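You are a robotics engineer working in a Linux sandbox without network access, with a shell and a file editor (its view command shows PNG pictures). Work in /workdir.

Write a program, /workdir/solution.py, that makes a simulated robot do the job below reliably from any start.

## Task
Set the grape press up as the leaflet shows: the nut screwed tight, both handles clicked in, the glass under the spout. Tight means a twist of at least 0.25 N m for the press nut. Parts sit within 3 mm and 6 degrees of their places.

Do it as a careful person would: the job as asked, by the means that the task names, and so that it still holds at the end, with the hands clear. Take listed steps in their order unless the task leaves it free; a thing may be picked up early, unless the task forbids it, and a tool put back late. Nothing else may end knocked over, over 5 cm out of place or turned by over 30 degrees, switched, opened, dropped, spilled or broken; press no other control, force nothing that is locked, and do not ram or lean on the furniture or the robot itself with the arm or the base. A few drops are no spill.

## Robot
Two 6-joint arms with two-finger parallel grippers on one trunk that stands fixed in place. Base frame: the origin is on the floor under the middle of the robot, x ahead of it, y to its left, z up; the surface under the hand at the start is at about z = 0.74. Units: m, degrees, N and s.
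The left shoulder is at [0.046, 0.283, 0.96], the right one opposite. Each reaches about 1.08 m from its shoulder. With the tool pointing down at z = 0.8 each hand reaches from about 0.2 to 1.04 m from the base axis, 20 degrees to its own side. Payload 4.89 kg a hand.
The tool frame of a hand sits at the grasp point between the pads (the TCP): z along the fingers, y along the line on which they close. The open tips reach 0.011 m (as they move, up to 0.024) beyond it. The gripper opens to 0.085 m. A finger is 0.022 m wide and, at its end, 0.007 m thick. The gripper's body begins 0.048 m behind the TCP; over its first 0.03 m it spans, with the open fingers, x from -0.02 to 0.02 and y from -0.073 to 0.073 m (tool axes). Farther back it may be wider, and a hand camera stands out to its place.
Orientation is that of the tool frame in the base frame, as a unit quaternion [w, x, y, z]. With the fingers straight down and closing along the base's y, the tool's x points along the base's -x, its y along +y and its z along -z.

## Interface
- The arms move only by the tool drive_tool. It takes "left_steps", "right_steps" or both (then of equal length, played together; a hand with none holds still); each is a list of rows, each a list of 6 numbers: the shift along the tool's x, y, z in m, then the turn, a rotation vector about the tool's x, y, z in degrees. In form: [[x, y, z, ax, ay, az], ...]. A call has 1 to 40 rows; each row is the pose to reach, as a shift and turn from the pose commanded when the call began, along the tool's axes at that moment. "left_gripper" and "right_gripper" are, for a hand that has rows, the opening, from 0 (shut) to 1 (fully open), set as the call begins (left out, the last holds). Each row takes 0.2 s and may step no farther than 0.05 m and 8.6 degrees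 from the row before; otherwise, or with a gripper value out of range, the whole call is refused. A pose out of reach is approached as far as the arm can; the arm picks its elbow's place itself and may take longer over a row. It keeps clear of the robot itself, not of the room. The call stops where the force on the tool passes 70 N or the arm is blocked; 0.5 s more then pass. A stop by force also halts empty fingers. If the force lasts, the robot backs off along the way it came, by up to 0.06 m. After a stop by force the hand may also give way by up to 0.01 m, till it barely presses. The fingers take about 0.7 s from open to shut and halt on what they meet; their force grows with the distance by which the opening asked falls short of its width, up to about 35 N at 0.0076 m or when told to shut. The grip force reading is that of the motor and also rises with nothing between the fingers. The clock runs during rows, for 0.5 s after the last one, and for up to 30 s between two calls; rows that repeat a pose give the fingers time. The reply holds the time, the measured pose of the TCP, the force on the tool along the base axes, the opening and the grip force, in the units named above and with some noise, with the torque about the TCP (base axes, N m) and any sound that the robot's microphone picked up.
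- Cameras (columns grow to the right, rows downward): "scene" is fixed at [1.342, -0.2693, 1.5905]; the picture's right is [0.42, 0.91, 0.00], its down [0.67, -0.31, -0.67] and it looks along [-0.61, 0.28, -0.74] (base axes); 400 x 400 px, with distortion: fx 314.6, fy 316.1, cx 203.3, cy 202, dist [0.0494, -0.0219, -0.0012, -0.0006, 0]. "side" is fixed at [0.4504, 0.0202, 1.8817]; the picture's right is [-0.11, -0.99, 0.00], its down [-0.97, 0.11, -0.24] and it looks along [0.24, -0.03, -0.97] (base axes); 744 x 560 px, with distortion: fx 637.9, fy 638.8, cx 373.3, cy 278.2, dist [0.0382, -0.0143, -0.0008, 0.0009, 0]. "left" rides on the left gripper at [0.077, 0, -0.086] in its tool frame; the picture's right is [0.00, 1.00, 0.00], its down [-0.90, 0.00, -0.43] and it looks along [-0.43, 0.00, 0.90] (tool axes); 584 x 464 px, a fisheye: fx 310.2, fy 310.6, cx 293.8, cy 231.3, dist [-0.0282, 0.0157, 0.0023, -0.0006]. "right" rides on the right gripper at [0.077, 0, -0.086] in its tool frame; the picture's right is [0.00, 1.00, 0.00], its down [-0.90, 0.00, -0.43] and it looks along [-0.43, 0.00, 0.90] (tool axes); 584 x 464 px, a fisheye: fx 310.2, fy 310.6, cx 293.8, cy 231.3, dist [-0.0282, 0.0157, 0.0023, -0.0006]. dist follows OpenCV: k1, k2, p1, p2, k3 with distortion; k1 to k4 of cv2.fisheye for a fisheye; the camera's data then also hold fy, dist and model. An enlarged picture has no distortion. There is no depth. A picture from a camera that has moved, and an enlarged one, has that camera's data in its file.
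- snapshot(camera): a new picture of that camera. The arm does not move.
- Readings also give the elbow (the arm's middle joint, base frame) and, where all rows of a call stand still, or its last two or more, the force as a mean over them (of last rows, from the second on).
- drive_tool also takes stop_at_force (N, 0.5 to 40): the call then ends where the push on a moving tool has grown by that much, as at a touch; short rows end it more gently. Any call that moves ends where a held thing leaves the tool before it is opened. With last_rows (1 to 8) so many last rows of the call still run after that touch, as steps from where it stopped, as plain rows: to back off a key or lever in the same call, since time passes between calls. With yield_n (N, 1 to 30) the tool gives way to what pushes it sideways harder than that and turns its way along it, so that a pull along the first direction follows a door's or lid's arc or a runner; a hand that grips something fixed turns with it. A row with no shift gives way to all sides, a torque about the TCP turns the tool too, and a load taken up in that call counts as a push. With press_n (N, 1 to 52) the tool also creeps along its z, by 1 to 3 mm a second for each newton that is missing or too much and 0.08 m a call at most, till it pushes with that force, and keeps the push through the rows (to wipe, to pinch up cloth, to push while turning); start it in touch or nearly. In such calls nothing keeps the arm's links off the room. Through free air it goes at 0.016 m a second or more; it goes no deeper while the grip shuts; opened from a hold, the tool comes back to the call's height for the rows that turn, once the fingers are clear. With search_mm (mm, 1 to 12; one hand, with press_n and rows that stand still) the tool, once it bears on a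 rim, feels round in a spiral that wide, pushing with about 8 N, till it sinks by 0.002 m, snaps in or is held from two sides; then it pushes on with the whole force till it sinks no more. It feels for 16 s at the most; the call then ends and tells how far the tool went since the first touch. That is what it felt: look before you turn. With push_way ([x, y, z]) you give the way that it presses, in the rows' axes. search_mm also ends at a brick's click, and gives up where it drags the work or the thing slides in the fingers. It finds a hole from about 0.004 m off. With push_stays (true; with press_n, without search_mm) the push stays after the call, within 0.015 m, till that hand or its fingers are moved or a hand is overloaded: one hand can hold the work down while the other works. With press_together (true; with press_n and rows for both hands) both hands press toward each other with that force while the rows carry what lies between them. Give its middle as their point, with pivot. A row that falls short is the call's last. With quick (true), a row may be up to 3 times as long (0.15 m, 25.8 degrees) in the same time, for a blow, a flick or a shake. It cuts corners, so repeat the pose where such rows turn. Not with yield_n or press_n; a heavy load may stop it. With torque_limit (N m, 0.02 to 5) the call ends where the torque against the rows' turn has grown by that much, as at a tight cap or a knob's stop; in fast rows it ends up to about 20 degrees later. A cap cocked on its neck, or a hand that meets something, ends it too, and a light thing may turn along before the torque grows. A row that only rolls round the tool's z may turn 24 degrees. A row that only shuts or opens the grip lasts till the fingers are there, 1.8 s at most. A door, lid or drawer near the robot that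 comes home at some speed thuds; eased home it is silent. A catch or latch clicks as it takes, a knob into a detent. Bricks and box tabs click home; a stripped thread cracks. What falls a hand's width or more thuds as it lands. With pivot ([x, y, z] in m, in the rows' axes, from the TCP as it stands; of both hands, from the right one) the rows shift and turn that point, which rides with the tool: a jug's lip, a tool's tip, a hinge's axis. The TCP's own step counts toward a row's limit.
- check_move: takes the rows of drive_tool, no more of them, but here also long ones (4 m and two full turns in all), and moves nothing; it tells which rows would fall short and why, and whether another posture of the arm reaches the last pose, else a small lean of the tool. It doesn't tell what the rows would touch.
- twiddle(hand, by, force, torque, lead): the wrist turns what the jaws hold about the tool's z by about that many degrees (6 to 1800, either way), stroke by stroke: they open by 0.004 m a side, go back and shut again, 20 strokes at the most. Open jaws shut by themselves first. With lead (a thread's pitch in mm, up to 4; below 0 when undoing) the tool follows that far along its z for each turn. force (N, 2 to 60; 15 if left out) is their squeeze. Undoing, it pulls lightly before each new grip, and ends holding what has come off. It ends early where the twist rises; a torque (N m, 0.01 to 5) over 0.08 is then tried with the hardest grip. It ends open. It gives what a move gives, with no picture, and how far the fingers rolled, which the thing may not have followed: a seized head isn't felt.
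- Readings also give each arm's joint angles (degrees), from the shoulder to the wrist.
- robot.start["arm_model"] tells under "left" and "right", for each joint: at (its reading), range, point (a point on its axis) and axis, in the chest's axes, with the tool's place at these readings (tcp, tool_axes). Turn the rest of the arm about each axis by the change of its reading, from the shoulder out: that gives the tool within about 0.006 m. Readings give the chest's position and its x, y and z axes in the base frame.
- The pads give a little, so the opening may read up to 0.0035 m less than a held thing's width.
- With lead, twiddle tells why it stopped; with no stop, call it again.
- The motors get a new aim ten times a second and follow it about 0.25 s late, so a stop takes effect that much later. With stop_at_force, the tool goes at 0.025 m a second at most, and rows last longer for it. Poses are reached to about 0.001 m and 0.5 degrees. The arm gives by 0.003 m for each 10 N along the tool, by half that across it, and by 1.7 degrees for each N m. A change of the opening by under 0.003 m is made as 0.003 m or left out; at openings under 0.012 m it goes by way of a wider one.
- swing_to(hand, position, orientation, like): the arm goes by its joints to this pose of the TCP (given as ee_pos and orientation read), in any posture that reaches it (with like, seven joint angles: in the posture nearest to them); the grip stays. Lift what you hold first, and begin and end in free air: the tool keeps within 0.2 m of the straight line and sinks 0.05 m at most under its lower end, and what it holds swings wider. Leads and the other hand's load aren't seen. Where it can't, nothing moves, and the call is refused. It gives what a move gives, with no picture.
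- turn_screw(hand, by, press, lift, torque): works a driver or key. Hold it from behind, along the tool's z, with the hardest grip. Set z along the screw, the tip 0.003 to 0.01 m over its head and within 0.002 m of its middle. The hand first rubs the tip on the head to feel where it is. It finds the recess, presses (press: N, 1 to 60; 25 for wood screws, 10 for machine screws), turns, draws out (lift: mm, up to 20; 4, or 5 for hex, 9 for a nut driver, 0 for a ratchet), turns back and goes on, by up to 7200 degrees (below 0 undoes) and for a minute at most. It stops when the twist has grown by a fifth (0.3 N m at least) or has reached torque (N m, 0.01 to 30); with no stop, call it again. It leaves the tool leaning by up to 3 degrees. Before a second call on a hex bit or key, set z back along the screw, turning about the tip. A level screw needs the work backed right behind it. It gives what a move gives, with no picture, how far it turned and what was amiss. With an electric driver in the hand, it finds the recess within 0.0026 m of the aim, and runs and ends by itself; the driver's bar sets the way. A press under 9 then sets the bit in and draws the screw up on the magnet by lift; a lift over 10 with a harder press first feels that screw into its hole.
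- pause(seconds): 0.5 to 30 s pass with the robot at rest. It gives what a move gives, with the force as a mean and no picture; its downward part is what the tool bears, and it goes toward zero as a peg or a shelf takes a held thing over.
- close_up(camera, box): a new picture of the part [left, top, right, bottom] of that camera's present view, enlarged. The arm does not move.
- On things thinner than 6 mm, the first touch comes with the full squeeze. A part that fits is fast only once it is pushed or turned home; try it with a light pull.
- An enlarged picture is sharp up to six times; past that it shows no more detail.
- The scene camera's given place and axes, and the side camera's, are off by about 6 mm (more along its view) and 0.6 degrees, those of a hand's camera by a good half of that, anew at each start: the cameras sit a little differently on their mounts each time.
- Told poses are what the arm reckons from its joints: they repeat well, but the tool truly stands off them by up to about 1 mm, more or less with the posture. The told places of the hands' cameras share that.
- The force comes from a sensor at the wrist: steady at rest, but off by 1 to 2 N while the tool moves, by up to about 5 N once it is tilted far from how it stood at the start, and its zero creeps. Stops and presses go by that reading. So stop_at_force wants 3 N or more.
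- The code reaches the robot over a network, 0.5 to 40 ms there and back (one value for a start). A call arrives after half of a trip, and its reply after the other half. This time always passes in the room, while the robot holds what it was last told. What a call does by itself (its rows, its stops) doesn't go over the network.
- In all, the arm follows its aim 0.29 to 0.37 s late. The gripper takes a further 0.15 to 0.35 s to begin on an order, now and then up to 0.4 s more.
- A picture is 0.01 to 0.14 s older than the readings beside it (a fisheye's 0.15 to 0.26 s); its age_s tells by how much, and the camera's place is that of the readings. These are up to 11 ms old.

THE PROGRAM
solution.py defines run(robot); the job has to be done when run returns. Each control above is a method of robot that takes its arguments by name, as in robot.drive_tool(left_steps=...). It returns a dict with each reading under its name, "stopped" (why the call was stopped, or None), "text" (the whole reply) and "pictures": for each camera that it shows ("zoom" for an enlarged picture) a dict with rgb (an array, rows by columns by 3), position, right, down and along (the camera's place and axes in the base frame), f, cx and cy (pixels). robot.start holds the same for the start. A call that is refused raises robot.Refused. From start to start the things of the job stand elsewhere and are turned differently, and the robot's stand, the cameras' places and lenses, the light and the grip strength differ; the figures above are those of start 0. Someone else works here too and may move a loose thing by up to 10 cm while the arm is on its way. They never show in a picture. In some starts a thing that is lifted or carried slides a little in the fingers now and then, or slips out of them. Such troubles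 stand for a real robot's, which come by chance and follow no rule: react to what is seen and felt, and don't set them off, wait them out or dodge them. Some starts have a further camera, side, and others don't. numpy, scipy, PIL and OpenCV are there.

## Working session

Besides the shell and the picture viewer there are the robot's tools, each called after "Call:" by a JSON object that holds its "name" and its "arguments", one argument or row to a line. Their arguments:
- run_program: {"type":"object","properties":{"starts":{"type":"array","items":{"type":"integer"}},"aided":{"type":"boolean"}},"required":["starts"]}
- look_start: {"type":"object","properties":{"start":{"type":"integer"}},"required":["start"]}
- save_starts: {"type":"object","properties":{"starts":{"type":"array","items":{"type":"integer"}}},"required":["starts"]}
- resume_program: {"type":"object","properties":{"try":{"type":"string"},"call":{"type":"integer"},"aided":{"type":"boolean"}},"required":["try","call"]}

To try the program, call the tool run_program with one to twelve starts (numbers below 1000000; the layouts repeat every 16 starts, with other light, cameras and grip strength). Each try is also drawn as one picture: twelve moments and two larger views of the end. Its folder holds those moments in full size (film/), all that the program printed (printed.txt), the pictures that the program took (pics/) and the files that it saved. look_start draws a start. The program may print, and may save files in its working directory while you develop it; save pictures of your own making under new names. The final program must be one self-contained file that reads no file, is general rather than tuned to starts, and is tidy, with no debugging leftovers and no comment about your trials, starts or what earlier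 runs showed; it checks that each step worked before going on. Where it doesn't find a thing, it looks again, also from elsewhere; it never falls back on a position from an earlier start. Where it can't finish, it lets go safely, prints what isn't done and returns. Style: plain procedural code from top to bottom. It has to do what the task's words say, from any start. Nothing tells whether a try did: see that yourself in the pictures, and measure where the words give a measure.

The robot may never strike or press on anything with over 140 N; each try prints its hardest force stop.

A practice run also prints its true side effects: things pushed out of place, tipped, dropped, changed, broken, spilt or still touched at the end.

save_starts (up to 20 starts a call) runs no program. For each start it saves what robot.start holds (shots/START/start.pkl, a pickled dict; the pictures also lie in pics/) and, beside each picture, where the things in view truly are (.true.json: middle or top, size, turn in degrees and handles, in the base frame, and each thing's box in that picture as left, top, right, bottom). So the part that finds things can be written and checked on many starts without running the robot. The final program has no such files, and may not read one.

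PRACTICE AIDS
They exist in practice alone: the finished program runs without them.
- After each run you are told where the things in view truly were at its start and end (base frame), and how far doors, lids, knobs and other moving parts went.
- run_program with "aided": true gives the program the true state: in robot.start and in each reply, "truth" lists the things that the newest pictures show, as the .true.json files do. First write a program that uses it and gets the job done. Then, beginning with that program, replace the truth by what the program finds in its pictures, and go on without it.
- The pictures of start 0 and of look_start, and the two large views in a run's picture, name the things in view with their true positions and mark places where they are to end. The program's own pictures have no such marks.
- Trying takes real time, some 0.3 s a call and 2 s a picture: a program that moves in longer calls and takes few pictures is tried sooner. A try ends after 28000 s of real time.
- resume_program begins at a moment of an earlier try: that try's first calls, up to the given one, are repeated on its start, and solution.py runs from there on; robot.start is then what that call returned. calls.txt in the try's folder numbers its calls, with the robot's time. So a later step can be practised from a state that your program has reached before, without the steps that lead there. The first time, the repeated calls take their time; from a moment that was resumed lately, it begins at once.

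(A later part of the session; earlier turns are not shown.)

```bash
cd /workdir && ls && wc -l src/*
```

```text
ba.py
build.py
c1.py
c2.pkl
c2.py
c3.py
cal.pkl
cal0.pkl
d1.py
d2.py
d3.py
d4.py
d5.py
d6.py
d7.py
d8.py
d9.py
dev.py
ed.py
found0.pkl
found1.pkl
found10.pkl
found11.pkl
found12.pkl
found13.pkl
found14.pkl
found15.pkl
found2.pkl
found3.pkl
found4.pkl
found5.pkl
found6.pkl
found7.pkl
found8.pkl
found9.pkl
held.py
lst.py
m1.pkl
m1.py
m2.py
m3.py
m4.pkl
m4.py
m5.py
meas.py
mont.py
o1.txt
o2.txt
off.py
pfit.py
pics
pv.py
rec.py
runs
shots
solution.py
src
src_ctx2
src_ctx3
start0
t1.py
t2.py
t3.py
tri.py
v
x_base.py
x_dev.py
x_rec.py
x_s1.py
x_s2.py
x_s3.py
   90 src/10_head.py
  112 src/20_mesh.py
   64 src/30_parts.py
   51 src/35_kinds.py
  163 src/40_fit.py
  169 src/45_search.py
  220 src/50_arm.py
  202 src/60_find.py
  145 src/70_hold.py
  154 src/80_steps.py
 1370 total
```

```bash
cd /workdir && cat src/10_head* src/20_mesh* src/30_parts* src/35_kinds*
```

```text
"""Set up the grape press as its leaflet shows.

Every part is known as a small mesh. Its pose is found by matching the mesh's edges with enlarged
pictures of the hand cameras, which are first calibrated on the press itself. Lengths are in metres,
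except in the part drawings, which are in millimetres. A pose is a 4 x 4 matrix.
"""
from functools import cache
from itertools import product

import cv2
import numpy as np
from scipy.spatial.transform import Rotation

MM = 0.001
X, Y, UP = np.eye(3)


class Record:
    """A bundle of named values."""

    def __init__(self, **values):
        vars(self).update(values)


def changed(record, **values):
    return Record(**{**vars(record), **values})


# ---------------------------------------------------------------- poses

def turn(vector):
    """The rotation matrix of a rotation vector in degrees."""
    return Rotation.from_rotvec(np.array(vector, float), degrees=True).as_matrix()


def turn_vector(matrix):
    return Rotation.from_matrix(matrix).as_rotvec(degrees=True)


def frame(place=(0, 0, 0), axes=None):
    pose = np.eye(4)
    pose[:3, 3] = place
    if axes is not None:
        pose[:3, :3] = axes
    return pose


def shift(x=0.0, y=0.0, z=0.0):
    return frame((x, y, z))


def spin(x=0.0, y=0.0, z=0.0):
    return frame(axes=turn((x, y, z)))


def inverse(pose):
    return frame(-pose[:3, :3].T @ pose[:3, 3], pose[:3, :3].T)


def apply(pose, points):
    return np.asarray(points) @ pose[:3, :3].T + pose[:3, 3]


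def unit(vector):
    return vector / np.maximum(np.linalg.norm(vector, axis=-1, keepdims=True), 1e-12)


def angle_between(a, b):
    return float(np.degrees(np.arccos(np.clip(unit(a) @ unit(b), -1, 1))))


def heading(vector):
    return float(np.degrees(np.arctan2(vector[1], vector[0])))


def swing(a, b):
    """The smallest rotation that takes direction a to direction b."""
    return turn(unit(np.cross(a, b)) * angle_between(a, b))


def nudged(pose, step):
    """The pose shifted by step[:3] and turned about its own origin by step[3:] (radians)."""
    return frame(pose[:3, 3] + step[:3], turn(np.degrees(step[3:])) @ pose[:3, :3])


def difference(pose, start):
    """The step that nudges start into pose."""
    return np.r_[pose[:3, 3] - start[:3, 3], np.radians(turn_vector(pose[:3, :3] @ start[:3, :3].T))]


# ---------------------------------------------------------------- meshes

def make_bulk(corners, pose, bore=None):
    """The box round these corners; with a bore, the upright ring round them."""
    low, high = corners.min(0), corners.max(0)
    return Record(pose=pose @ frame((low + high) / 2), half=(high - low) / 2, bore=bore)


def prism(outline, low, high, pose=np.eye(4)):
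    """A counter-clockwise outline drawn out along z."""
    n = len(outline)
    corners = np.array([(x, y, z) for z in (low, high) for x, y in outline]) * MM
    faces = [list(range(n))[::-1], list(range(n, 2 * n))]
    faces += [[i, (i + 1) % n, (i + 1) % n + n, i + n] for i in range(n)]
    return apply(pose, corners), faces, make_bulk(corners, pose)


def cuboid(x0, x1, y0, y1, z0, z1, pose=np.eye(4)):
    (x0, x1), (y0, y1) = sorted((x0, x1)), sorted((y0, y1))
    return prism([(x0, y0), (x1, y0), (x1, y1), (x0, y1)], z0, z1, pose)


def strut(start, end, width, depth, pose=np.eye(4)):
    """A bar between two points (y, z), width wide along x."""
    along = np.r_[0, np.subtract(end, start)]
    axes = frame(np.r_[0, start] * MM, spin(x=np.degrees(np.arctan2(-along[1], along[2])))[:3, :3])
    return cuboid(-width / 2, width / 2, -depth / 2, depth / 2, 0, np.linalg.norm(along), pose @ axes)


def lathe(profile, x=0.0, y=0.0, sides=24):
    """A counter-clockwise loop of (radius, height) turned about an upright axis."""
    angles = np.arange(sides) * 2 * np.pi / sides
    corners = np.array([(x + r * np.cos(a), y + r * np.sin(a), z) for r, z in profile for a in angles]) * MM
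    faces = []
    for i in range(len(profile)):
        j = (i + 1) % len(profile)
        if profile[i][0] or profile[j][0]:
            faces += [[i * sides + k, i * sides + (k + 1) % sides, j * sides + (k + 1) % sides, j * sides + k]
                      for k in range(sides)]
    return corners, faces, make_bulk(corners, np.eye(4), min(r for r, _ in profile) * MM)


def tube(inner, outer, low, high, x=0.0, y=0.0, sides=24):
    return lathe([(inner, low), (outer, low), (outer, high), (inner, high)], x, y, sides)


def skin_points(ends, triangles, area):
    """Points a few millimetres apart along the edges and over the faces."""
    spacing = max(4 * MM, np.sqrt(area.sum() / 6000))
    lines = [np.linspace(a, b, int(np.linalg.norm(b - a) / spacing) + 2) for a, b in ends]
    chance = np.random.default_rng(0)
    which = chance.choice(len(area), int(area.sum() / spacing ** 2), p=area / area.sum())
    faces = (chance.dirichlet((1, 1, 1), len(which))[:, :, None] * triangles[which]).sum(1)
    points = np.concatenate(lines + [faces])
    return points[np.unique(np.round(points / spacing * 1.5), axis=0, return_index=True)[1]]


def mesh(*solids, clear=False):
    """The edges (with the normals of their two faces), triangles, skin and bulks of some solids."""
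    ends, normals, triangles = [], [], []
    for corners, faces, _ in solids:
        beside = {}
        for face in faces:
            loop = corners[face]
            after = np.roll(loop, -1, 0)
            normal = unit(np.cross(loop, after).sum(0))
            for a, b in zip(face, face[1:] + face[:1]):
                beside.setdefault((min(a, b), max(a, b)), []).append(normal)
            if len(face) == 4:
                triangles += [loop[[0, 1, 2]], loop[[0, 2, 3]]]
            else:
                triangles += [np.array([loop.mean(0), a, b]) for a, b in zip(loop, after)]
        for pair, both in beside.items():
            if len(both) == 2:
                ends.append(corners[list(pair)])
                normals.append(both)
    ends, normals, triangles = np.array(ends), np.array(normals), np.array(triangles)
    area = np.linalg.norm(np.cross(triangles[:, 1] - triangles[:, 0], triangles[:, 2] - triangles[:, 0]), axis=1) / 2
    crease = (normals[:, 0] * normals[:, 1]).sum(1) < 0.6
    corners = np.unique(ends.reshape(-1, 3), axis=0)
    middle = (corners.min(0) + corners.max(0)) / 2
    return Record(ends=ends, normals=normals, crease=crease, triangles=triangles[area > 1e-9], clear=clear,
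                  corners=corners, middle=middle, radius=np.linalg.norm(corners - middle, axis=1).max(),
                  skin=np.concatenate([corners, skin_points(ends[crease], triangles, area)]),
                  bulks=[bulk for _, _, bulk in solids])


def depth_outside(bulk, points):
    """The distance from a bulk of points given in its frame; below zero inside it."""
    beyond = np.abs(points) - bulk.half
    if bulk.bore is not None:
        radius = np.hypot(points[:, 0], points[:, 1])
        beyond[:, 0] = np.maximum(radius - bulk.half[0], bulk.bore - radius if bulk.bore else -1)
        beyond[:, 1] = -1
    outside = np.maximum(beyond, 0)
    return np.sqrt(np.einsum("ij,ij->i", outside, outside)) + np.minimum(np.maximum.reduce(beyond.T), 0)


def clearance(points, things, limit):
    """How near the points come to the things, told up to limit."""
    low, high = points.min(0) - limit, points.max(0) + limit
    for thing in things:
        centre = apply(thing.pose, thing.model.middle)
        if np.linalg.norm(centre - np.clip(centre, low, high)) > thing.model.radius:
            continue
        local = apply(inverse(thing.pose), points)
        local = local[((local > thing.model.corners.min(0) - limit) & (local < thing.model.corners.max(0) + limit)).all(1)]
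        for bulk in thing.model.bulks if len(local) else ():
            limit = min(limit, depth_outside(bulk, apply(inverse(bulk.pose), local)).min())
    return limit


# ---------------------------------------------------------------- drawings

TABLE_HEIGHT = 0.74
BOARD_HEIGHT = 0.012
ALONG_Y = frame(axes=[[1, 0, 0], [0, 0, -1], [0, 1, 0]])
ALONG_X = frame(axes=[[0, 0, 1], [1, 0, 0], [0, 1, 0]])
BOTH = (1, -1)

BASE = cuboid(-100, 170, -95, 95, 0, 14)
TRAY = lathe([(0, 75.5), (86.9, 75.5), (86.9, 92), (82.8, 92), (82.8, 78.3), (0, 78.3)], sides=48)
SPOUT = prism([(-17.8, 74.6), (17.8, 74.6), (17.8, 92), (15.1, 92), (15.1, 78.3), (-15.1, 78.3), (-15.1, 92),
               (-17.8, 92)], 86, 111.7, ALONG_X)
POSTS = [cuboid(x, x + 3.8, 10.7 * side, 17.8 * side, 78, 96) for x in (86.6, 94.6) for side in BOTH]
RIBS = [cuboid(48 * side, 58 * side, -2.9, 2.9, 120, 145.8) for side in BOTH]
SPINDLE = lathe([(0, 120), (5.95, 120), (5.95, 221), (4.3, 225.7), (0, 225.7)], sides=16)
GRAPES = tube(0, 59, 78, 120)
BASKET = tube(58, 66, 78, 146, sides=48)
STAVES = [cuboid(58.1, 65.7, -6.4, 6.4, 78, 145.8, spin(z=15 * k)) for k in range(24)]
HOOPS = [tube(65.9, 66.5, low, low + 11.5, sides=48) for low in (88.3, 124.4)]

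TABLE = mesh(cuboid(-2000, 2000, -2000, 2000, -200, 0))
PRESS = mesh(BASE, TRAY, SPOUT, SPINDLE, GRAPES, BASKET, *RIBS, *POSTS, tube(0, 80, 14, 76))
FINE_PRESS = mesh(TRAY, SPOUT, SPINDLE, GRAPES, *RIBS, *POSTS, *STAVES, *HOOPS)
BOARD = mesh(cuboid(-145, 145, -130, 130, 0, 12))
LEAFLET = mesh(prism([(0, 5), (5, 3), (155, 263), (150, 265)], -210, 210, ALONG_Y))
PRESS_TOP = mesh(TRAY, BASKET)
LEAFLET_TOP = mesh(prism([(20, 39), (25, 37), (155, 263), (150, 265)], -210, 210, ALONG_Y))
STAND = mesh(tube(4.7, 13, 0, 16))
HOLDER = mesh(*[cuboid(2.2 * side, 10.2 * side, -18, 18, 0, 12) for side in BOTH])

GRATE = mesh(cuboid(-1.3, 1.3, -14, 14, 0, 20), cuboid(-2, 2, -8.5, 8.5, 20, 38))
HALF_BOARD = mesh(prism([(56.3 * np.cos(a), 56.3 * np.sin(a)) for a in np.linspace(0.076, np.pi - 0.076, 17)]
                        + [(-9, 4.3), (-4.9, 8.2), (4.9, 8.2), (9, 4.3)], 0, 12),
                  cuboid(-39.5, 39.5, 18.2, 35.3, 12, 28))
BLOCK = mesh(prism([(-48, -9), (-37, -9), (-37, -3.2), (-16.5, -3.2), (-16.5, -9), (16.5, -9), (16.5, -3.2),
                    (37, -3.2), (37, -9), (48, -9), (48, 9), (-48, 9)], -9, 9, ALONG_Y))
PLATE = mesh(tube(7, 40, 0, 6, sides=32), tube(7, 16, 6, 20))
NUT = mesh(tube(6.4, 16, 0, 24), *[cuboid(15 * side, 40 * side, -4.7, 4.7, 7, 19) for side in BOTH],
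           *[lathe([(4.5, 4), (9.5, 4), (9.5, 22), (6, 22), (4.5, 20)], 48 * side) for side in BOTH])
HANDLE = mesh(lathe([(0, -28), (2.8, -28), (4, -25.3), (4, -14), (8, -14), (8, -10), (6.6, -5.7), (9.5, 4), (9.5, 20),
                     (5, 26), (0, 26)]))
GLASS = mesh(lathe([(0, 0), (23, 0), (27, 52), (25, 52), (21, 5), (0, 5)], sides=32), clear=True)


def tip_reach(opening):
    """How far the finger tips stand beyond the TCP at this opening."""
    return np.sqrt(0.0575 ** 2 - (opening / 2 - 0.0057) ** 2) - 0.033


@cache
def gripper(opening):
    """The hand with its camera in the tool's frame, for an opening in whole millimetres."""
    gap, tip = opening / 2, tip_reach(opening * MM) / MM
    fingers = []
    for side in (np.eye(4), spin(z=180)):
        fingers += [cuboid(-11, 11, gap, gap + 7.5, tip - 37.5, tip, side),
                    cuboid(-8, 8, gap + 7, gap + 13, tip - 40, tip - 6, side),
                    cuboid(-14, 14, gap + 2, gap + 32, tip - 52, tip - 38, side),
                    strut((gap + 25, tip - 46), (58, -78), 28, 20, side),
                    strut((gap + 7.5, tip - 42), (13, -80), 39, 12, side)]
    hand = mesh(*fingers, cuboid(-19.5, 19.5, -42, 42, -100, -48), tube(0, 38, -200, -98, sides=12),
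                cuboid(-55, -30, -18, 18, -122, -82), cuboid(64, 101, -17, 17, -116, -78), cuboid(30, 80, -8, 8, -128, -100))
    hand.screens = mesh(*fingers).triangles
    return hand
# ---------------------------------------------------------------- kinds of things

def make_grips(point, closing, approach, width, bites, pitches, slides=(0,), cost=0):
    """Ways to hold a part round a point (mm). The fingers' foremost corners go a bite beyond that point,
    are pitched about the closing direction, and may slide along the part."""
    grips = []
    along = np.cross(closing, approach)
    for bite, pitch, slide, side in product(bites, pitches, slides, BOTH):
        way, slope = turn(closing * pitch) @ approach, np.radians(max(abs(pitch), 0.01))
        chord = (min(bite / np.tan(slope), 22 / np.cos(slope) - bite * np.tan(slope)) - bite * np.tan(slope)) / 2
        tips = (point + (slide + np.sign(pitch) * (11 * np.cos(slope) - chord)) * along
                + (bite - 11 * np.sin(slope)) * approach)
        axes = np.array([np.cross(side * closing, way), side * closing, way]).T
        grips.append(Record(pose=frame(tips * MM - way * tip_reach(width * MM), axes), width=width * MM,
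                            cost=cost + abs(pitch) / 25 + abs(slide) / 16 + (max(bites) - bite) / 8))
    return grips


def make_kind(name, model, count=1, rests=((0, 0, 0, 360),), leans=(), twins=(), least=0.5, ways=1, grips=()):
    """A sort of thing. A rest is a way of lying: turns about x and y, and the range of headings to try.
    Twins are turns after which it looks much the same; in so many ways about its z it is the same."""
    return Record(name=name, model=model, count=count, leans=leans, twins=twins, least=least, grips=grips,
                  rests=[(turn((x, y, 0)), first, last) for x, y, first, last in rests],
                  alike=[spin(z=360 * k / ways) for k in range(ways)])


ANY_HEADING = ((0, 0, 0, 1),)
HALF_CIRCLE = ((0, 0, 0, 180),)
PRESS_KIND = make_kind("press", PRESS, least=0.4)
LEAFLET_KIND = make_kind("leaflet", LEAFLET, 1, ((0, 0, -30, 30),), least=0.3)
BOARD_KIND = make_kind("parts board", BOARD, 2, HALF_CIRCLE, least=0.3)
STAND_KIND = make_kind("stand", STAND, 2, ANY_HEADING)
HOLDER_KIND = make_kind("grate's holder", HOLDER, 1, HALF_CIRCLE)
GRATE_KIND = make_kind("grate", GRATE, 1, ((0, 90, 0, 360),), (10,), ways=2,
                       grips=make_grips((0, 0, 31), Y, -UP, 17, (7,), (0, 10, 20, 30)))
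HALF_KIND = make_kind("half round board", HALF_BOARD, 2, leans=(10, 20),
                      grips=make_grips((0, 26.75, 22), Y, -UP, 17, (4, 7), (0, 15, -15, 25, -25, 35, -35),
                                       (0, 10, -10, 20, -20)))
BLOCK_KIND = make_kind("notched block", BLOCK, 4, HALF_CIRCLE, (10,), [spin(x=90 * k) for k in (1, 2, 3)], ways=2,
                       grips=make_grips((0, 0, 4), Y, -UP, 18, (4, 9), (0, 15, 25, 35, 45), (0, -10, -20, -30)))
PLATE_KIND = make_kind("thrust plate", PLATE, 1, ANY_HEADING, (9, 17), ways=18,
                       grips=make_grips((0, 0, 14), Y, -UP, 32, (5,), (0, 15, 30)))
NUT_KIND = make_kind("nut", NUT, 1, HALF_CIRCLE, (12, 25), ways=2,
                     grips=make_grips((0, 0, 14), Y, -UP, 32, (8,), (0, 12, 24)))
HANDLE_KIND = make_kind("handle", HANDLE, 2, ((0, 90, 0, 360),), (18,), [spin(x=180)], ways=24,
                        grips=make_grips((0, 0, 12), Y, -X, 19, (6.5,), (-30, -45, -60), cost=-1)
                        + make_grips((0, 0, 12), Y, -UP, 19, (8,), (0, 20)))
GLASS_KIND = make_kind("glass", GLASS, 1, ANY_HEADING, (12, 25), least=0.38, ways=18,
                       grips=make_grips((0, 0, 44), Y, -UP, 53, (14,), (0, 15, 30, 45)))
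PART_KINDS = (HALF_KIND, PLATE_KIND, NUT_KIND, BLOCK_KIND, HANDLE_KIND, GLASS_KIND, GRATE_KIND)
SEARCH_ORDER = (HALF_KIND, PLATE_KIND, NUT_KIND, STAND_KIND, BLOCK_KIND, HOLDER_KIND, HANDLE_KIND, GLASS_KIND, GRATE_KIND)
```

```bash
cd /workdir && cat src/40_fit* src/45_search*
```

```text
# ---------------------------------------------------------------- matching meshes with pictures

def camera_pose(picture):
    axes = np.array([picture["right"], picture["down"], picture["along"]]).T
    return frame(picture["position"], Rotation.from_matrix(axes).as_matrix())


def make_view(picture):
    """An enlarged picture with its camera and its sharp colour gradients."""
    rgb = picture["rgb"].astype(np.float32)
    sharp = cv2.GaussianBlur(rgb, (0, 0), 0.9) - cv2.GaussianBlur(rgb, (0, 0), 3.5)
    dx = cv2.Sobel(sharp, cv2.CV_32F, 1, 0, scale=1 / 8)
    dy = cv2.Sobel(sharp, cv2.CV_32F, 0, 1, scale=1 / 8)
    grain = float(np.percentile(np.sqrt((dx ** 2 + dy ** 2).sum(2))[::3, ::3], 35))
    return Record(rgb=picture["rgb"], dx=dx, dy=dy, floor=0.35 + 1.6 * grain, camera=camera_pose(picture),
                  f=picture["f"], centre=np.array([picture["cx"], picture["cy"]]), screens=np.zeros((0, 3, 3)))


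def project(view, points):
    local = apply(inverse(view.camera), points)
    return local[..., :2] / np.maximum(local[..., 2:], 1e-3) * view.f + view.centre


def rays(view, pixels):
    flat = (np.asarray(pixels, float) - view.centre) / view.f
    return np.concatenate([flat, np.ones(flat.shape[:-1] + (1,))], -1) @ view.camera[:3, :3].T


def on_level(view, pixels, height):
    """Where the rays through these pixels meet a level plane."""
    way, eye = rays(view, pixels), view.camera[:3, 3]
    return eye + way * (height - eye[2]) / np.minimum(way[..., 2:], -1e-3)


def in_picture(view, pixels, margin=3):
    size = np.array(view.rgb.shape[1::-1])
    return ((pixels > margin) & (pixels < size - 1 - margin)).all(-1)


def hidden(eye, points, triangles, slack=0.7 * MM):
    """Which points lie behind one of the triangles, seen from the eye."""
    triangles = triangles - eye
    a, b, c = triangles[:, 0], triangles[:, 1], triangles[:, 2]
    volume = (a * np.cross(b, c)).sum(1)
    front = volume < -1e-12
    if not front.any() or not len(points):
        return np.zeros(len(points), bool)
    way = (points - eye).astype(np.float32)
    u, v, w = (way @ (np.cross(p[front], q[front]) / volume[front, None]).T.astype(np.float32)
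               for p, q in ((b, c), (c, a), (a, b)))
    limit = 1 + slack / np.linalg.norm(way, axis=1, keepdims=True)
    return ((np.minimum(np.minimum(u, v), w) >= 0) & (u + v + w > limit)).any(1)


def edge_points(view, model, pose, count):
    """Evenly spread points on the model's visible edges, and their directions, in the model's frame."""
    eye = apply(inverse(pose), view.camera[:3, 3])
    sight = unit(eye - model.ends.mean(1))
    facing = (model.normals * sight[:, None]).sum(2) > 0
    shown = (facing[:, 0] != facing[:, 1]) | (model.crease & (facing[:, 0] | model.clear))
    ends = model.ends[shown]
    pixels = project(view, apply(pose, ends))
    lengths = np.minimum(np.linalg.norm(pixels[:, 1] - pixels[:, 0], axis=1), 1000) + 1e-6
    total = np.cumsum(lengths)
    count = int(min(count, total[-1] / 2.5)) + 1
    marks = (np.arange(count) + 0.5) * total[-1] / count
    which = np.searchsorted(total, marks)
    along = ends[which, 1] - ends[which, 0]
    points = ends[which, 1] - along * ((total[which] - marks) / lengths[which])[:, None]
    keep = in_picture(view, project(view, apply(pose, points)))
    if not model.clear:
        keep[keep] = ~hidden(eye, points[keep], model.triangles)
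    keep[keep] = ~hidden(view.camera[:3, 3], apply(pose, points[keep]), view.screens)
    return points[keep], unit(along[keep])


def edge_search(view, pose, points, directions, reach):
    """The picture's edges across each point: their offsets in pixels and strengths from 0 to 1."""
    pixels = project(view, apply(pose, points))
    tangent = unit(project(view, apply(pose, points + directions * 1e-4)) - pixels)
    normal = tangent[:, ::-1] * (1, -1)
    steps = np.arange(-reach - 1, reach + 2)
    line = pixels[:, None] + steps[None, :, None] * normal[:, None]
    dx = dy = 0
    for slide in (-2.2, 0, 2.2):
        at = (line + slide * tangent[:, None]).astype(np.float32)
        dx = dx + cv2.remap(view.dx, at, None, cv2.INTER_LINEAR) / 3
        dy = dy + cv2.remap(view.dy, at, None, cv2.INTER_LINEAR) / 3
    nx, ny = normal.T.astype(np.float32)[:, :, None, None]
    across = np.sqrt(((dx * nx + dy * ny) ** 2).sum(2))
    askew = np.sqrt(((dx * ny - dy * nx) ** 2).sum(2))
    before, middle, after = across[:, :-2], across[:, 1:-1], across[:, 2:]
    around = cv2.dilate(across, np.ones((1, 9), np.uint8))[:, 1:-1]
    peak = (middle >= before) & (middle > after) & (middle > 0.25 * around)
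    offsets = steps[1:-1] + np.clip(0.5 * (before - after) / np.minimum(before + after - 2 * middle, -1e-6), -0.5, 0.5)
    clean = np.maximum(middle - 1.5 * askew[:, 1:-1], 0)
    strength = peak * clean ** 2 / (clean ** 2 + view.floor ** 2) * np.sqrt(middle / (around + 1e-6))
    return pixels, normal, offsets, strength


def edge_pull(view, pose, points, found, blur):
    """How far, how surely and by what motion each point is drawn to the edges found near it."""
    pixels, normal, offsets, strength = found
    world = apply(pose, points)
    gap = offsets - ((project(view, world) - pixels) * normal).sum(1)[:, None]
    share = strength * np.exp(-0.5 * (gap / blur) ** 2)
    total = share.sum(1)
    local = apply(inverse(view.camera), world)
    slope = np.c_[normal, -(normal * local[:, :2]).sum(1) / local[:, 2]] * view.f / local[:, 2:]
    push = slope @ view.camera[:3, :3].T
    by_pose = np.c_[push, np.cross(world - pose[:3, 3], push)]
    by_camera = -np.c_[slope, np.cross(local, slope)]
    return (share * gap).sum(1) / (total + 1e-9), total / (total + 0.25), np.c_[by_pose, by_camera]


def blur_stages(views, pose, reach):
    """Ever smaller blurs (in pixels), beginning with one that bridges an error of reach."""
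    scale = sum(view.f / np.linalg.norm(view.camera[:3, 3] - pose[:3, 3]) for view in views) / max(len(views), 1)
    first = max(reach * scale * 0.6, 1.5)
    return np.geomspace(first, 1.0, int(np.ceil(np.log(first) / np.log(1.9))) + 1)


def fit_pose(views, model, start, reach, spread=(20, 20, 20, 30, 30, 30), count=260, calibrate=False):
    """The pose near start at which the model's edges lie on those of the views.

    spread tells how far start may be off along and about the frame's axes, in mm and degrees.
    With calibrate, the views' camera is moved on its mount as well.
    """
    spread = np.r_[spread, (8, 8, 8, 1, 1, 1) if calibrate else np.full(6, 1e-4)]
    stiffness = 1 / (spread * np.tile([MM] * 3 + [np.radians(1)] * 3, 2)) ** 2
    pose = start
    for blur in blur_stages(views, start, reach):
        seen = []
        for view in views:
            points, directions = edge_points(view, model, pose, count)
            if len(points) > 5:
                seen.append((view, points, edge_search(view, pose, points, directions, int(2.5 * blur) + 3)))
        for _ in range(6):
            matrix, side = np.diag(stiffness), -stiffness * np.r_[difference(pose, start), np.zeros(6)]
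            for view, points, found in seen:
                gap, weight, slopes = edge_pull(view, pose, points, found, blur)
                weighted = slopes.T * weight * 40 / (260 * blur ** 2)
                matrix, side = matrix + weighted @ slopes, side + weighted @ gap
            step = 1.3 * np.linalg.solve(matrix, side)
            pose = nudged(pose, step[:6])
            for view in views if calibrate else ():
                view.camera = view.camera @ nudged(np.eye(4), step[6:])
    return pose


def support(views, model, pose, count=300, slack=1.3):
    """The share of the model's visible edges that the views bear out, for the direction in which it is least."""
    marks, lines = np.zeros(0), np.zeros((0, 3))
    for view in views:
        points, directions = edge_points(view, model, pose, count)
        if len(points) > 5:
            _, _, offsets, strength = edge_search(view, pose, points, directions, 5)
            marks = np.r_[marks, (strength * np.exp(-0.5 * (offsets / slack) ** 2)).max(1)]
            lines = np.r_[lines, directions]
    across = np.eye(3) - lines[:, :, None] * lines[:, None]
    borne = np.tensordot(marks, across, 1) + 3 * np.eye(3) * marks.sum() / (len(marks) + 1)
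    weakest = np.linalg.eigvals(np.linalg.solve(across.sum(0) + 3 * np.eye(3), borne)).real.min()
    return float(weakest * min(len(marks) / 60, 1))
# ---------------------------------------------------------------- searching pictures for things

BINS = 8
LEVEL = 0.005


def thin_edges(view, mask):
    """The pixels on a picture's edges, the edges' directions there and their strengths from 0 to 1."""
    xx, xy, yy = (cv2.GaussianBlur((a * b).sum(2), (0, 0), 1.0)
                  for a, b in ((view.dx, view.dx), (view.dx, view.dy), (view.dy, view.dy)))
    size = np.hypot(xx - yy, 2 * xy) ** 0.5
    angle = 0.5 * np.arctan2(2 * xy, xx - yy)
    normal = np.dstack([np.cos(angle), np.sin(angle)])
    pixels = np.indices(size.shape, np.float32)[::-1].transpose(1, 2, 0)
    beside = np.maximum(*(cv2.remap(size, pixels + side * normal, None, cv2.INTER_LINEAR) for side in BOTH))
    around = cv2.dilate(size, np.ones((9, 9), np.uint8))
    keep = (mask > 0) & (size >= beside) & (size > 0.6 * view.floor) & (size > 0.3 * around)
    return pixels[keep], normal[keep][:, ::-1] * (1, -1), size[keep] ** 2 / (size[keep] ** 2 + (1.5 * view.floor) ** 2)


def on_long_line(pixels, tangents, length):
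    """Which of these edge pixels line up with more than so many others."""
    long = np.zeros(len(pixels), bool)
    for angle in np.radians(np.arange(0, 180, 0.4)):
        normal = np.array([np.cos(angle), np.sin(angle)])
        along = np.flatnonzero(np.abs(tangents @ normal) < 0.15)
        lane = (pixels[along] @ normal + 1000).astype(int)
        counts = np.convolve(np.bincount(lane, minlength=1), (1, 1, 1), "same")
        long[along[counts[lane] > length]] = True
    return long


def open_ground(view, covers):
    """A mask of the pixels that neither the fingers nor these sets of triangles cover."""
    mask = np.zeros(view.rgb.shape[:2], np.uint8)
    mask[4:-4, 4:-4] = 1
    for triangles in [view.screens, *covers]:
        ahead = (apply(inverse(view.camera), triangles)[..., 2] > 0.02).all(1)
        for corners in project(view, triangles[ahead]).astype(np.int32):
            cv2.fillConvexPoly(mask, corners, 0)
    return cv2.erode(mask, np.ones((7, 7), np.uint8))


def edge_volume(views, low, high, cell, covers=(), longest=None):
    """How well the views agree on a level edge, by height, direction and place within a box.
    Straight edges over the longest length hardly count."""
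    shape = np.ceil((high - low)[:2] / cell).astype(int)
    heights = np.arange(low[2], high[2] + LEVEL, LEVEL)
    total = np.zeros((len(heights), BINS, *shape), np.float32)
    seen = np.zeros((len(heights), 1, *shape), np.float32)
    places = np.indices(shape).transpose(1, 2, 0) * cell + low[:2]
    for view in views:
        mask = open_ground(view, covers)
        pixels, tangents, strength = thin_edges(view, mask)
        if longest:
            strength[on_long_line(pixels, tangents, longest * view.f / (view.camera[2, 3] - low[2]))] *= 0.3
        way = on_level(view, pixels + tangents, low[2]) - on_level(view, pixels, low[2])
        bins = np.arctan2(way[:, 1], way[:, 0]) * BINS / np.pi
        for level, height in enumerate(heights):
            cells = np.round((on_level(view, pixels, height) - low)[:, :2] / cell).astype(int)
            inside = ((cells >= 0) & (cells < shape)).all(1)
            marks = np.zeros((BINS, *shape), np.float32)
            for near in (np.floor(bins), np.floor(bins) + 1):
                share = strength * np.minimum(1.4 * (1 - np.abs(bins - near)), 1)
                np.maximum.at(marks, (near[inside].astype(int) % BINS, *cells[inside].T), share[inside].astype(np.float32))
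            marks = np.array([np.minimum(2.2 * cv2.GaussianBlur(mark, (0, 0), 1.0), 1) for mark in marks])
            total[level] += np.maximum(marks - 0.5 * np.roll(marks, BINS // 2, 0), 0)
            at = project(view, np.dstack([places, np.full(shape, height)])).astype(np.float32)
            seen[level] += cv2.remap(mask, at, None, cv2.INTER_NEAREST)
    return Record(marks=(200 * total / (seen + 0.4)).astype(np.uint16), low=low, cell=cell)


def top_outline(model, axes, count):
    """Points and directions on the edges that the model, turned so, shows from above: so many that run
    lengthwise, then as many that run crosswise."""
    above = Record(camera=frame((0, 0, 3), turn((180, 0, 0))), f=8000, centre=np.array([1000, 1000]),
                   rgb=np.empty((2000, 2000, 0)), screens=np.zeros((0, 3, 3)))
    points, directions = edge_points(above, model, frame(axes=axes), 2000)
    runs = np.abs(directions @ axes.T)
    lengthwise = runs[:, :2].argmax(1) == np.ptp(model.corners @ axes[:2].T, axis=0).argmax()
    groups = [np.flatnonzero(group & (runs[:, 2] < 0.7)) for group in (lengthwise, ~lengthwise)]
    chosen = np.concatenate([group[np.linspace(0, len(group) - 1, count).astype(int)] for group in groups])
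    return points[chosen], directions[chosen]


def footprint(volume, model, pose, scale):
    """The outline in the volume's cells of the model at this pose, scaled about its middle."""
    corners = apply(pose, model.middle + scale * (model.corners - model.middle))
    return cv2.convexHull(np.round((corners - volume.low)[:, 1::-1] / volume.cell).astype(np.int32))


def best_matches(volume, kind, floors, count):
    """The poses of a kind, resting at one of the floors' heights, that match the volume best."""
    levels, _, rows, columns = volume.marks.shape
    border = int(2 * kind.model.radius / volume.cell) + 2
    marks = np.pad(volume.marks, ((0, 0), (0, 0), (border, border + 1), (border, 0))).reshape(levels, BINS, -1)
    width = columns + border
    best, winner, poses = np.zeros(rows * width, np.uint16), np.zeros(rows * width, np.uint16), []
    step = np.degrees(1.7 * volume.cell / kind.model.radius)
    leans = [(np.eye(3), floor) for floor in floors]
    leans += [(turn((0, 0, way)) @ turn((lean, 0, 0)) @ turn((0, 0, -way)), min(floors))
              for lean in kind.leans for way in range(0, 360, 45)]
    for number, (rest, first, last) in enumerate(kind.rests):
        points, directions = top_outline(kind.model, rest, 32)
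        for yaw, (lean, floor) in product(np.arange(first, last, step), leans[:len(floors)] if number else leans):
            axes = turn((0, 0, yaw)) @ lean @ rest
            pose = frame(-axes @ kind.model.middle * (1, 1, 0) + (floor - (kind.model.corners @ axes[2]).min()) * UP, axes)
            at, way = apply(pose, points), directions @ axes.T
            offsets = (np.round(at[:, :2] / volume.cell).astype(int) + border) @ (width, 1)
            heights = np.round((at[:, 2] - volume.low[2]) / LEVEL).astype(int)
            bins = np.round(np.arctan2(way[:, 1], way[:, 0]) * BINS / np.pi).astype(int) % BINS
            sums = np.zeros((2, rows * width), np.uint16)
            for k in np.flatnonzero((heights >= 0) & (heights < levels)):
                sums[k // 32] += marks[heights[k], bins[k], offsets[k]:offsets[k] + rows * width]
            score = sums[0] + np.minimum(*sums)
            winner[score > best] = len(poses)
            np.maximum(best, score, out=best)
            poses.append(pose)
    best, winner = best.reshape(rows, width)[:, :columns].copy(), winner.reshape(rows, width)
    matches = []
    for _ in range(count):
        row, column = np.unravel_index(best.argmax(), best.shape)
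        matches.append(shift(*(volume.low[:2] + volume.cell * np.array([row, column]))) @ poses[winner[row, column]])
        cv2.fillConvexPoly(best, footprint(volume, kind.model, matches[-1], 0.6 if kind.model.radius < 0.1 else 0.1), 0)
        cv2.circle(best, (int(column), int(row)), 4, 0, -1)
    return matches


def erase(volume, thing):
    """Take a thing's own edges out of the volume."""
    volume.marks *= cv2.fillConvexPoly(np.ones(volume.marks.shape[2:], np.uint8), footprint(volume, thing.model, thing.pose, 1), 0)


def views_of(views, model, pose):
    return [view for view in views if in_picture(view, project(view, apply(pose, model.middle)), -20).any()
            or model.radius > 0.1]


def best_fit(views, kind, start, reach):
    """The thing of this kind near start, tried also in the poses that look much the same."""
    spread = (5, 5, 5, 10, 10, 10) if kind.leans else (9, 9, 1, 0.2, 0.2, 5)
    views = views_of(views, kind.model, start)
    thing = Record(kind=kind, model=kind.model, pose=start, support=0)
    for twin in [np.eye(4), *kind.twins]:
        pose = fit_pose(views, kind.model, start @ twin, reach, spread)
        borne = support(views, kind.model, pose)
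        if borne > thing.support:
            thing.pose, thing.support = pose, borne
        if thing.support < 0.6 * kind.least:
            break
    return thing


def pick_out(views, volume, kind, floors, count, others):
    """Up to count things of a kind that the views bear out and that don't run into the others."""
    fits = [best_fit(views, kind, match, 2 * volume.cell) for match in best_matches(volume, kind, floors, 8 + 4 * count)]
    found = []
    for thing in sorted(fits, key=lambda thing: -thing.support):
        if len(found) < count and thing.support > kind.least and not any(
                overlap(thing, other) for other in [*others, *found]):
            found.append(thing)
    return found


def overlap(thing, other):
    """Whether a good share of the thing lies within the other's box."""
    local = apply(inverse(other.pose) @ thing.pose, thing.model.skin)
    inside = np.min([depth_outside(bulk, apply(inverse(bulk.pose), local)) for bulk in other.model.bulks], 0)
    return (inside < (2 * MM if other.model is thing.model else -2 * MM)).mean() > 0.2
```

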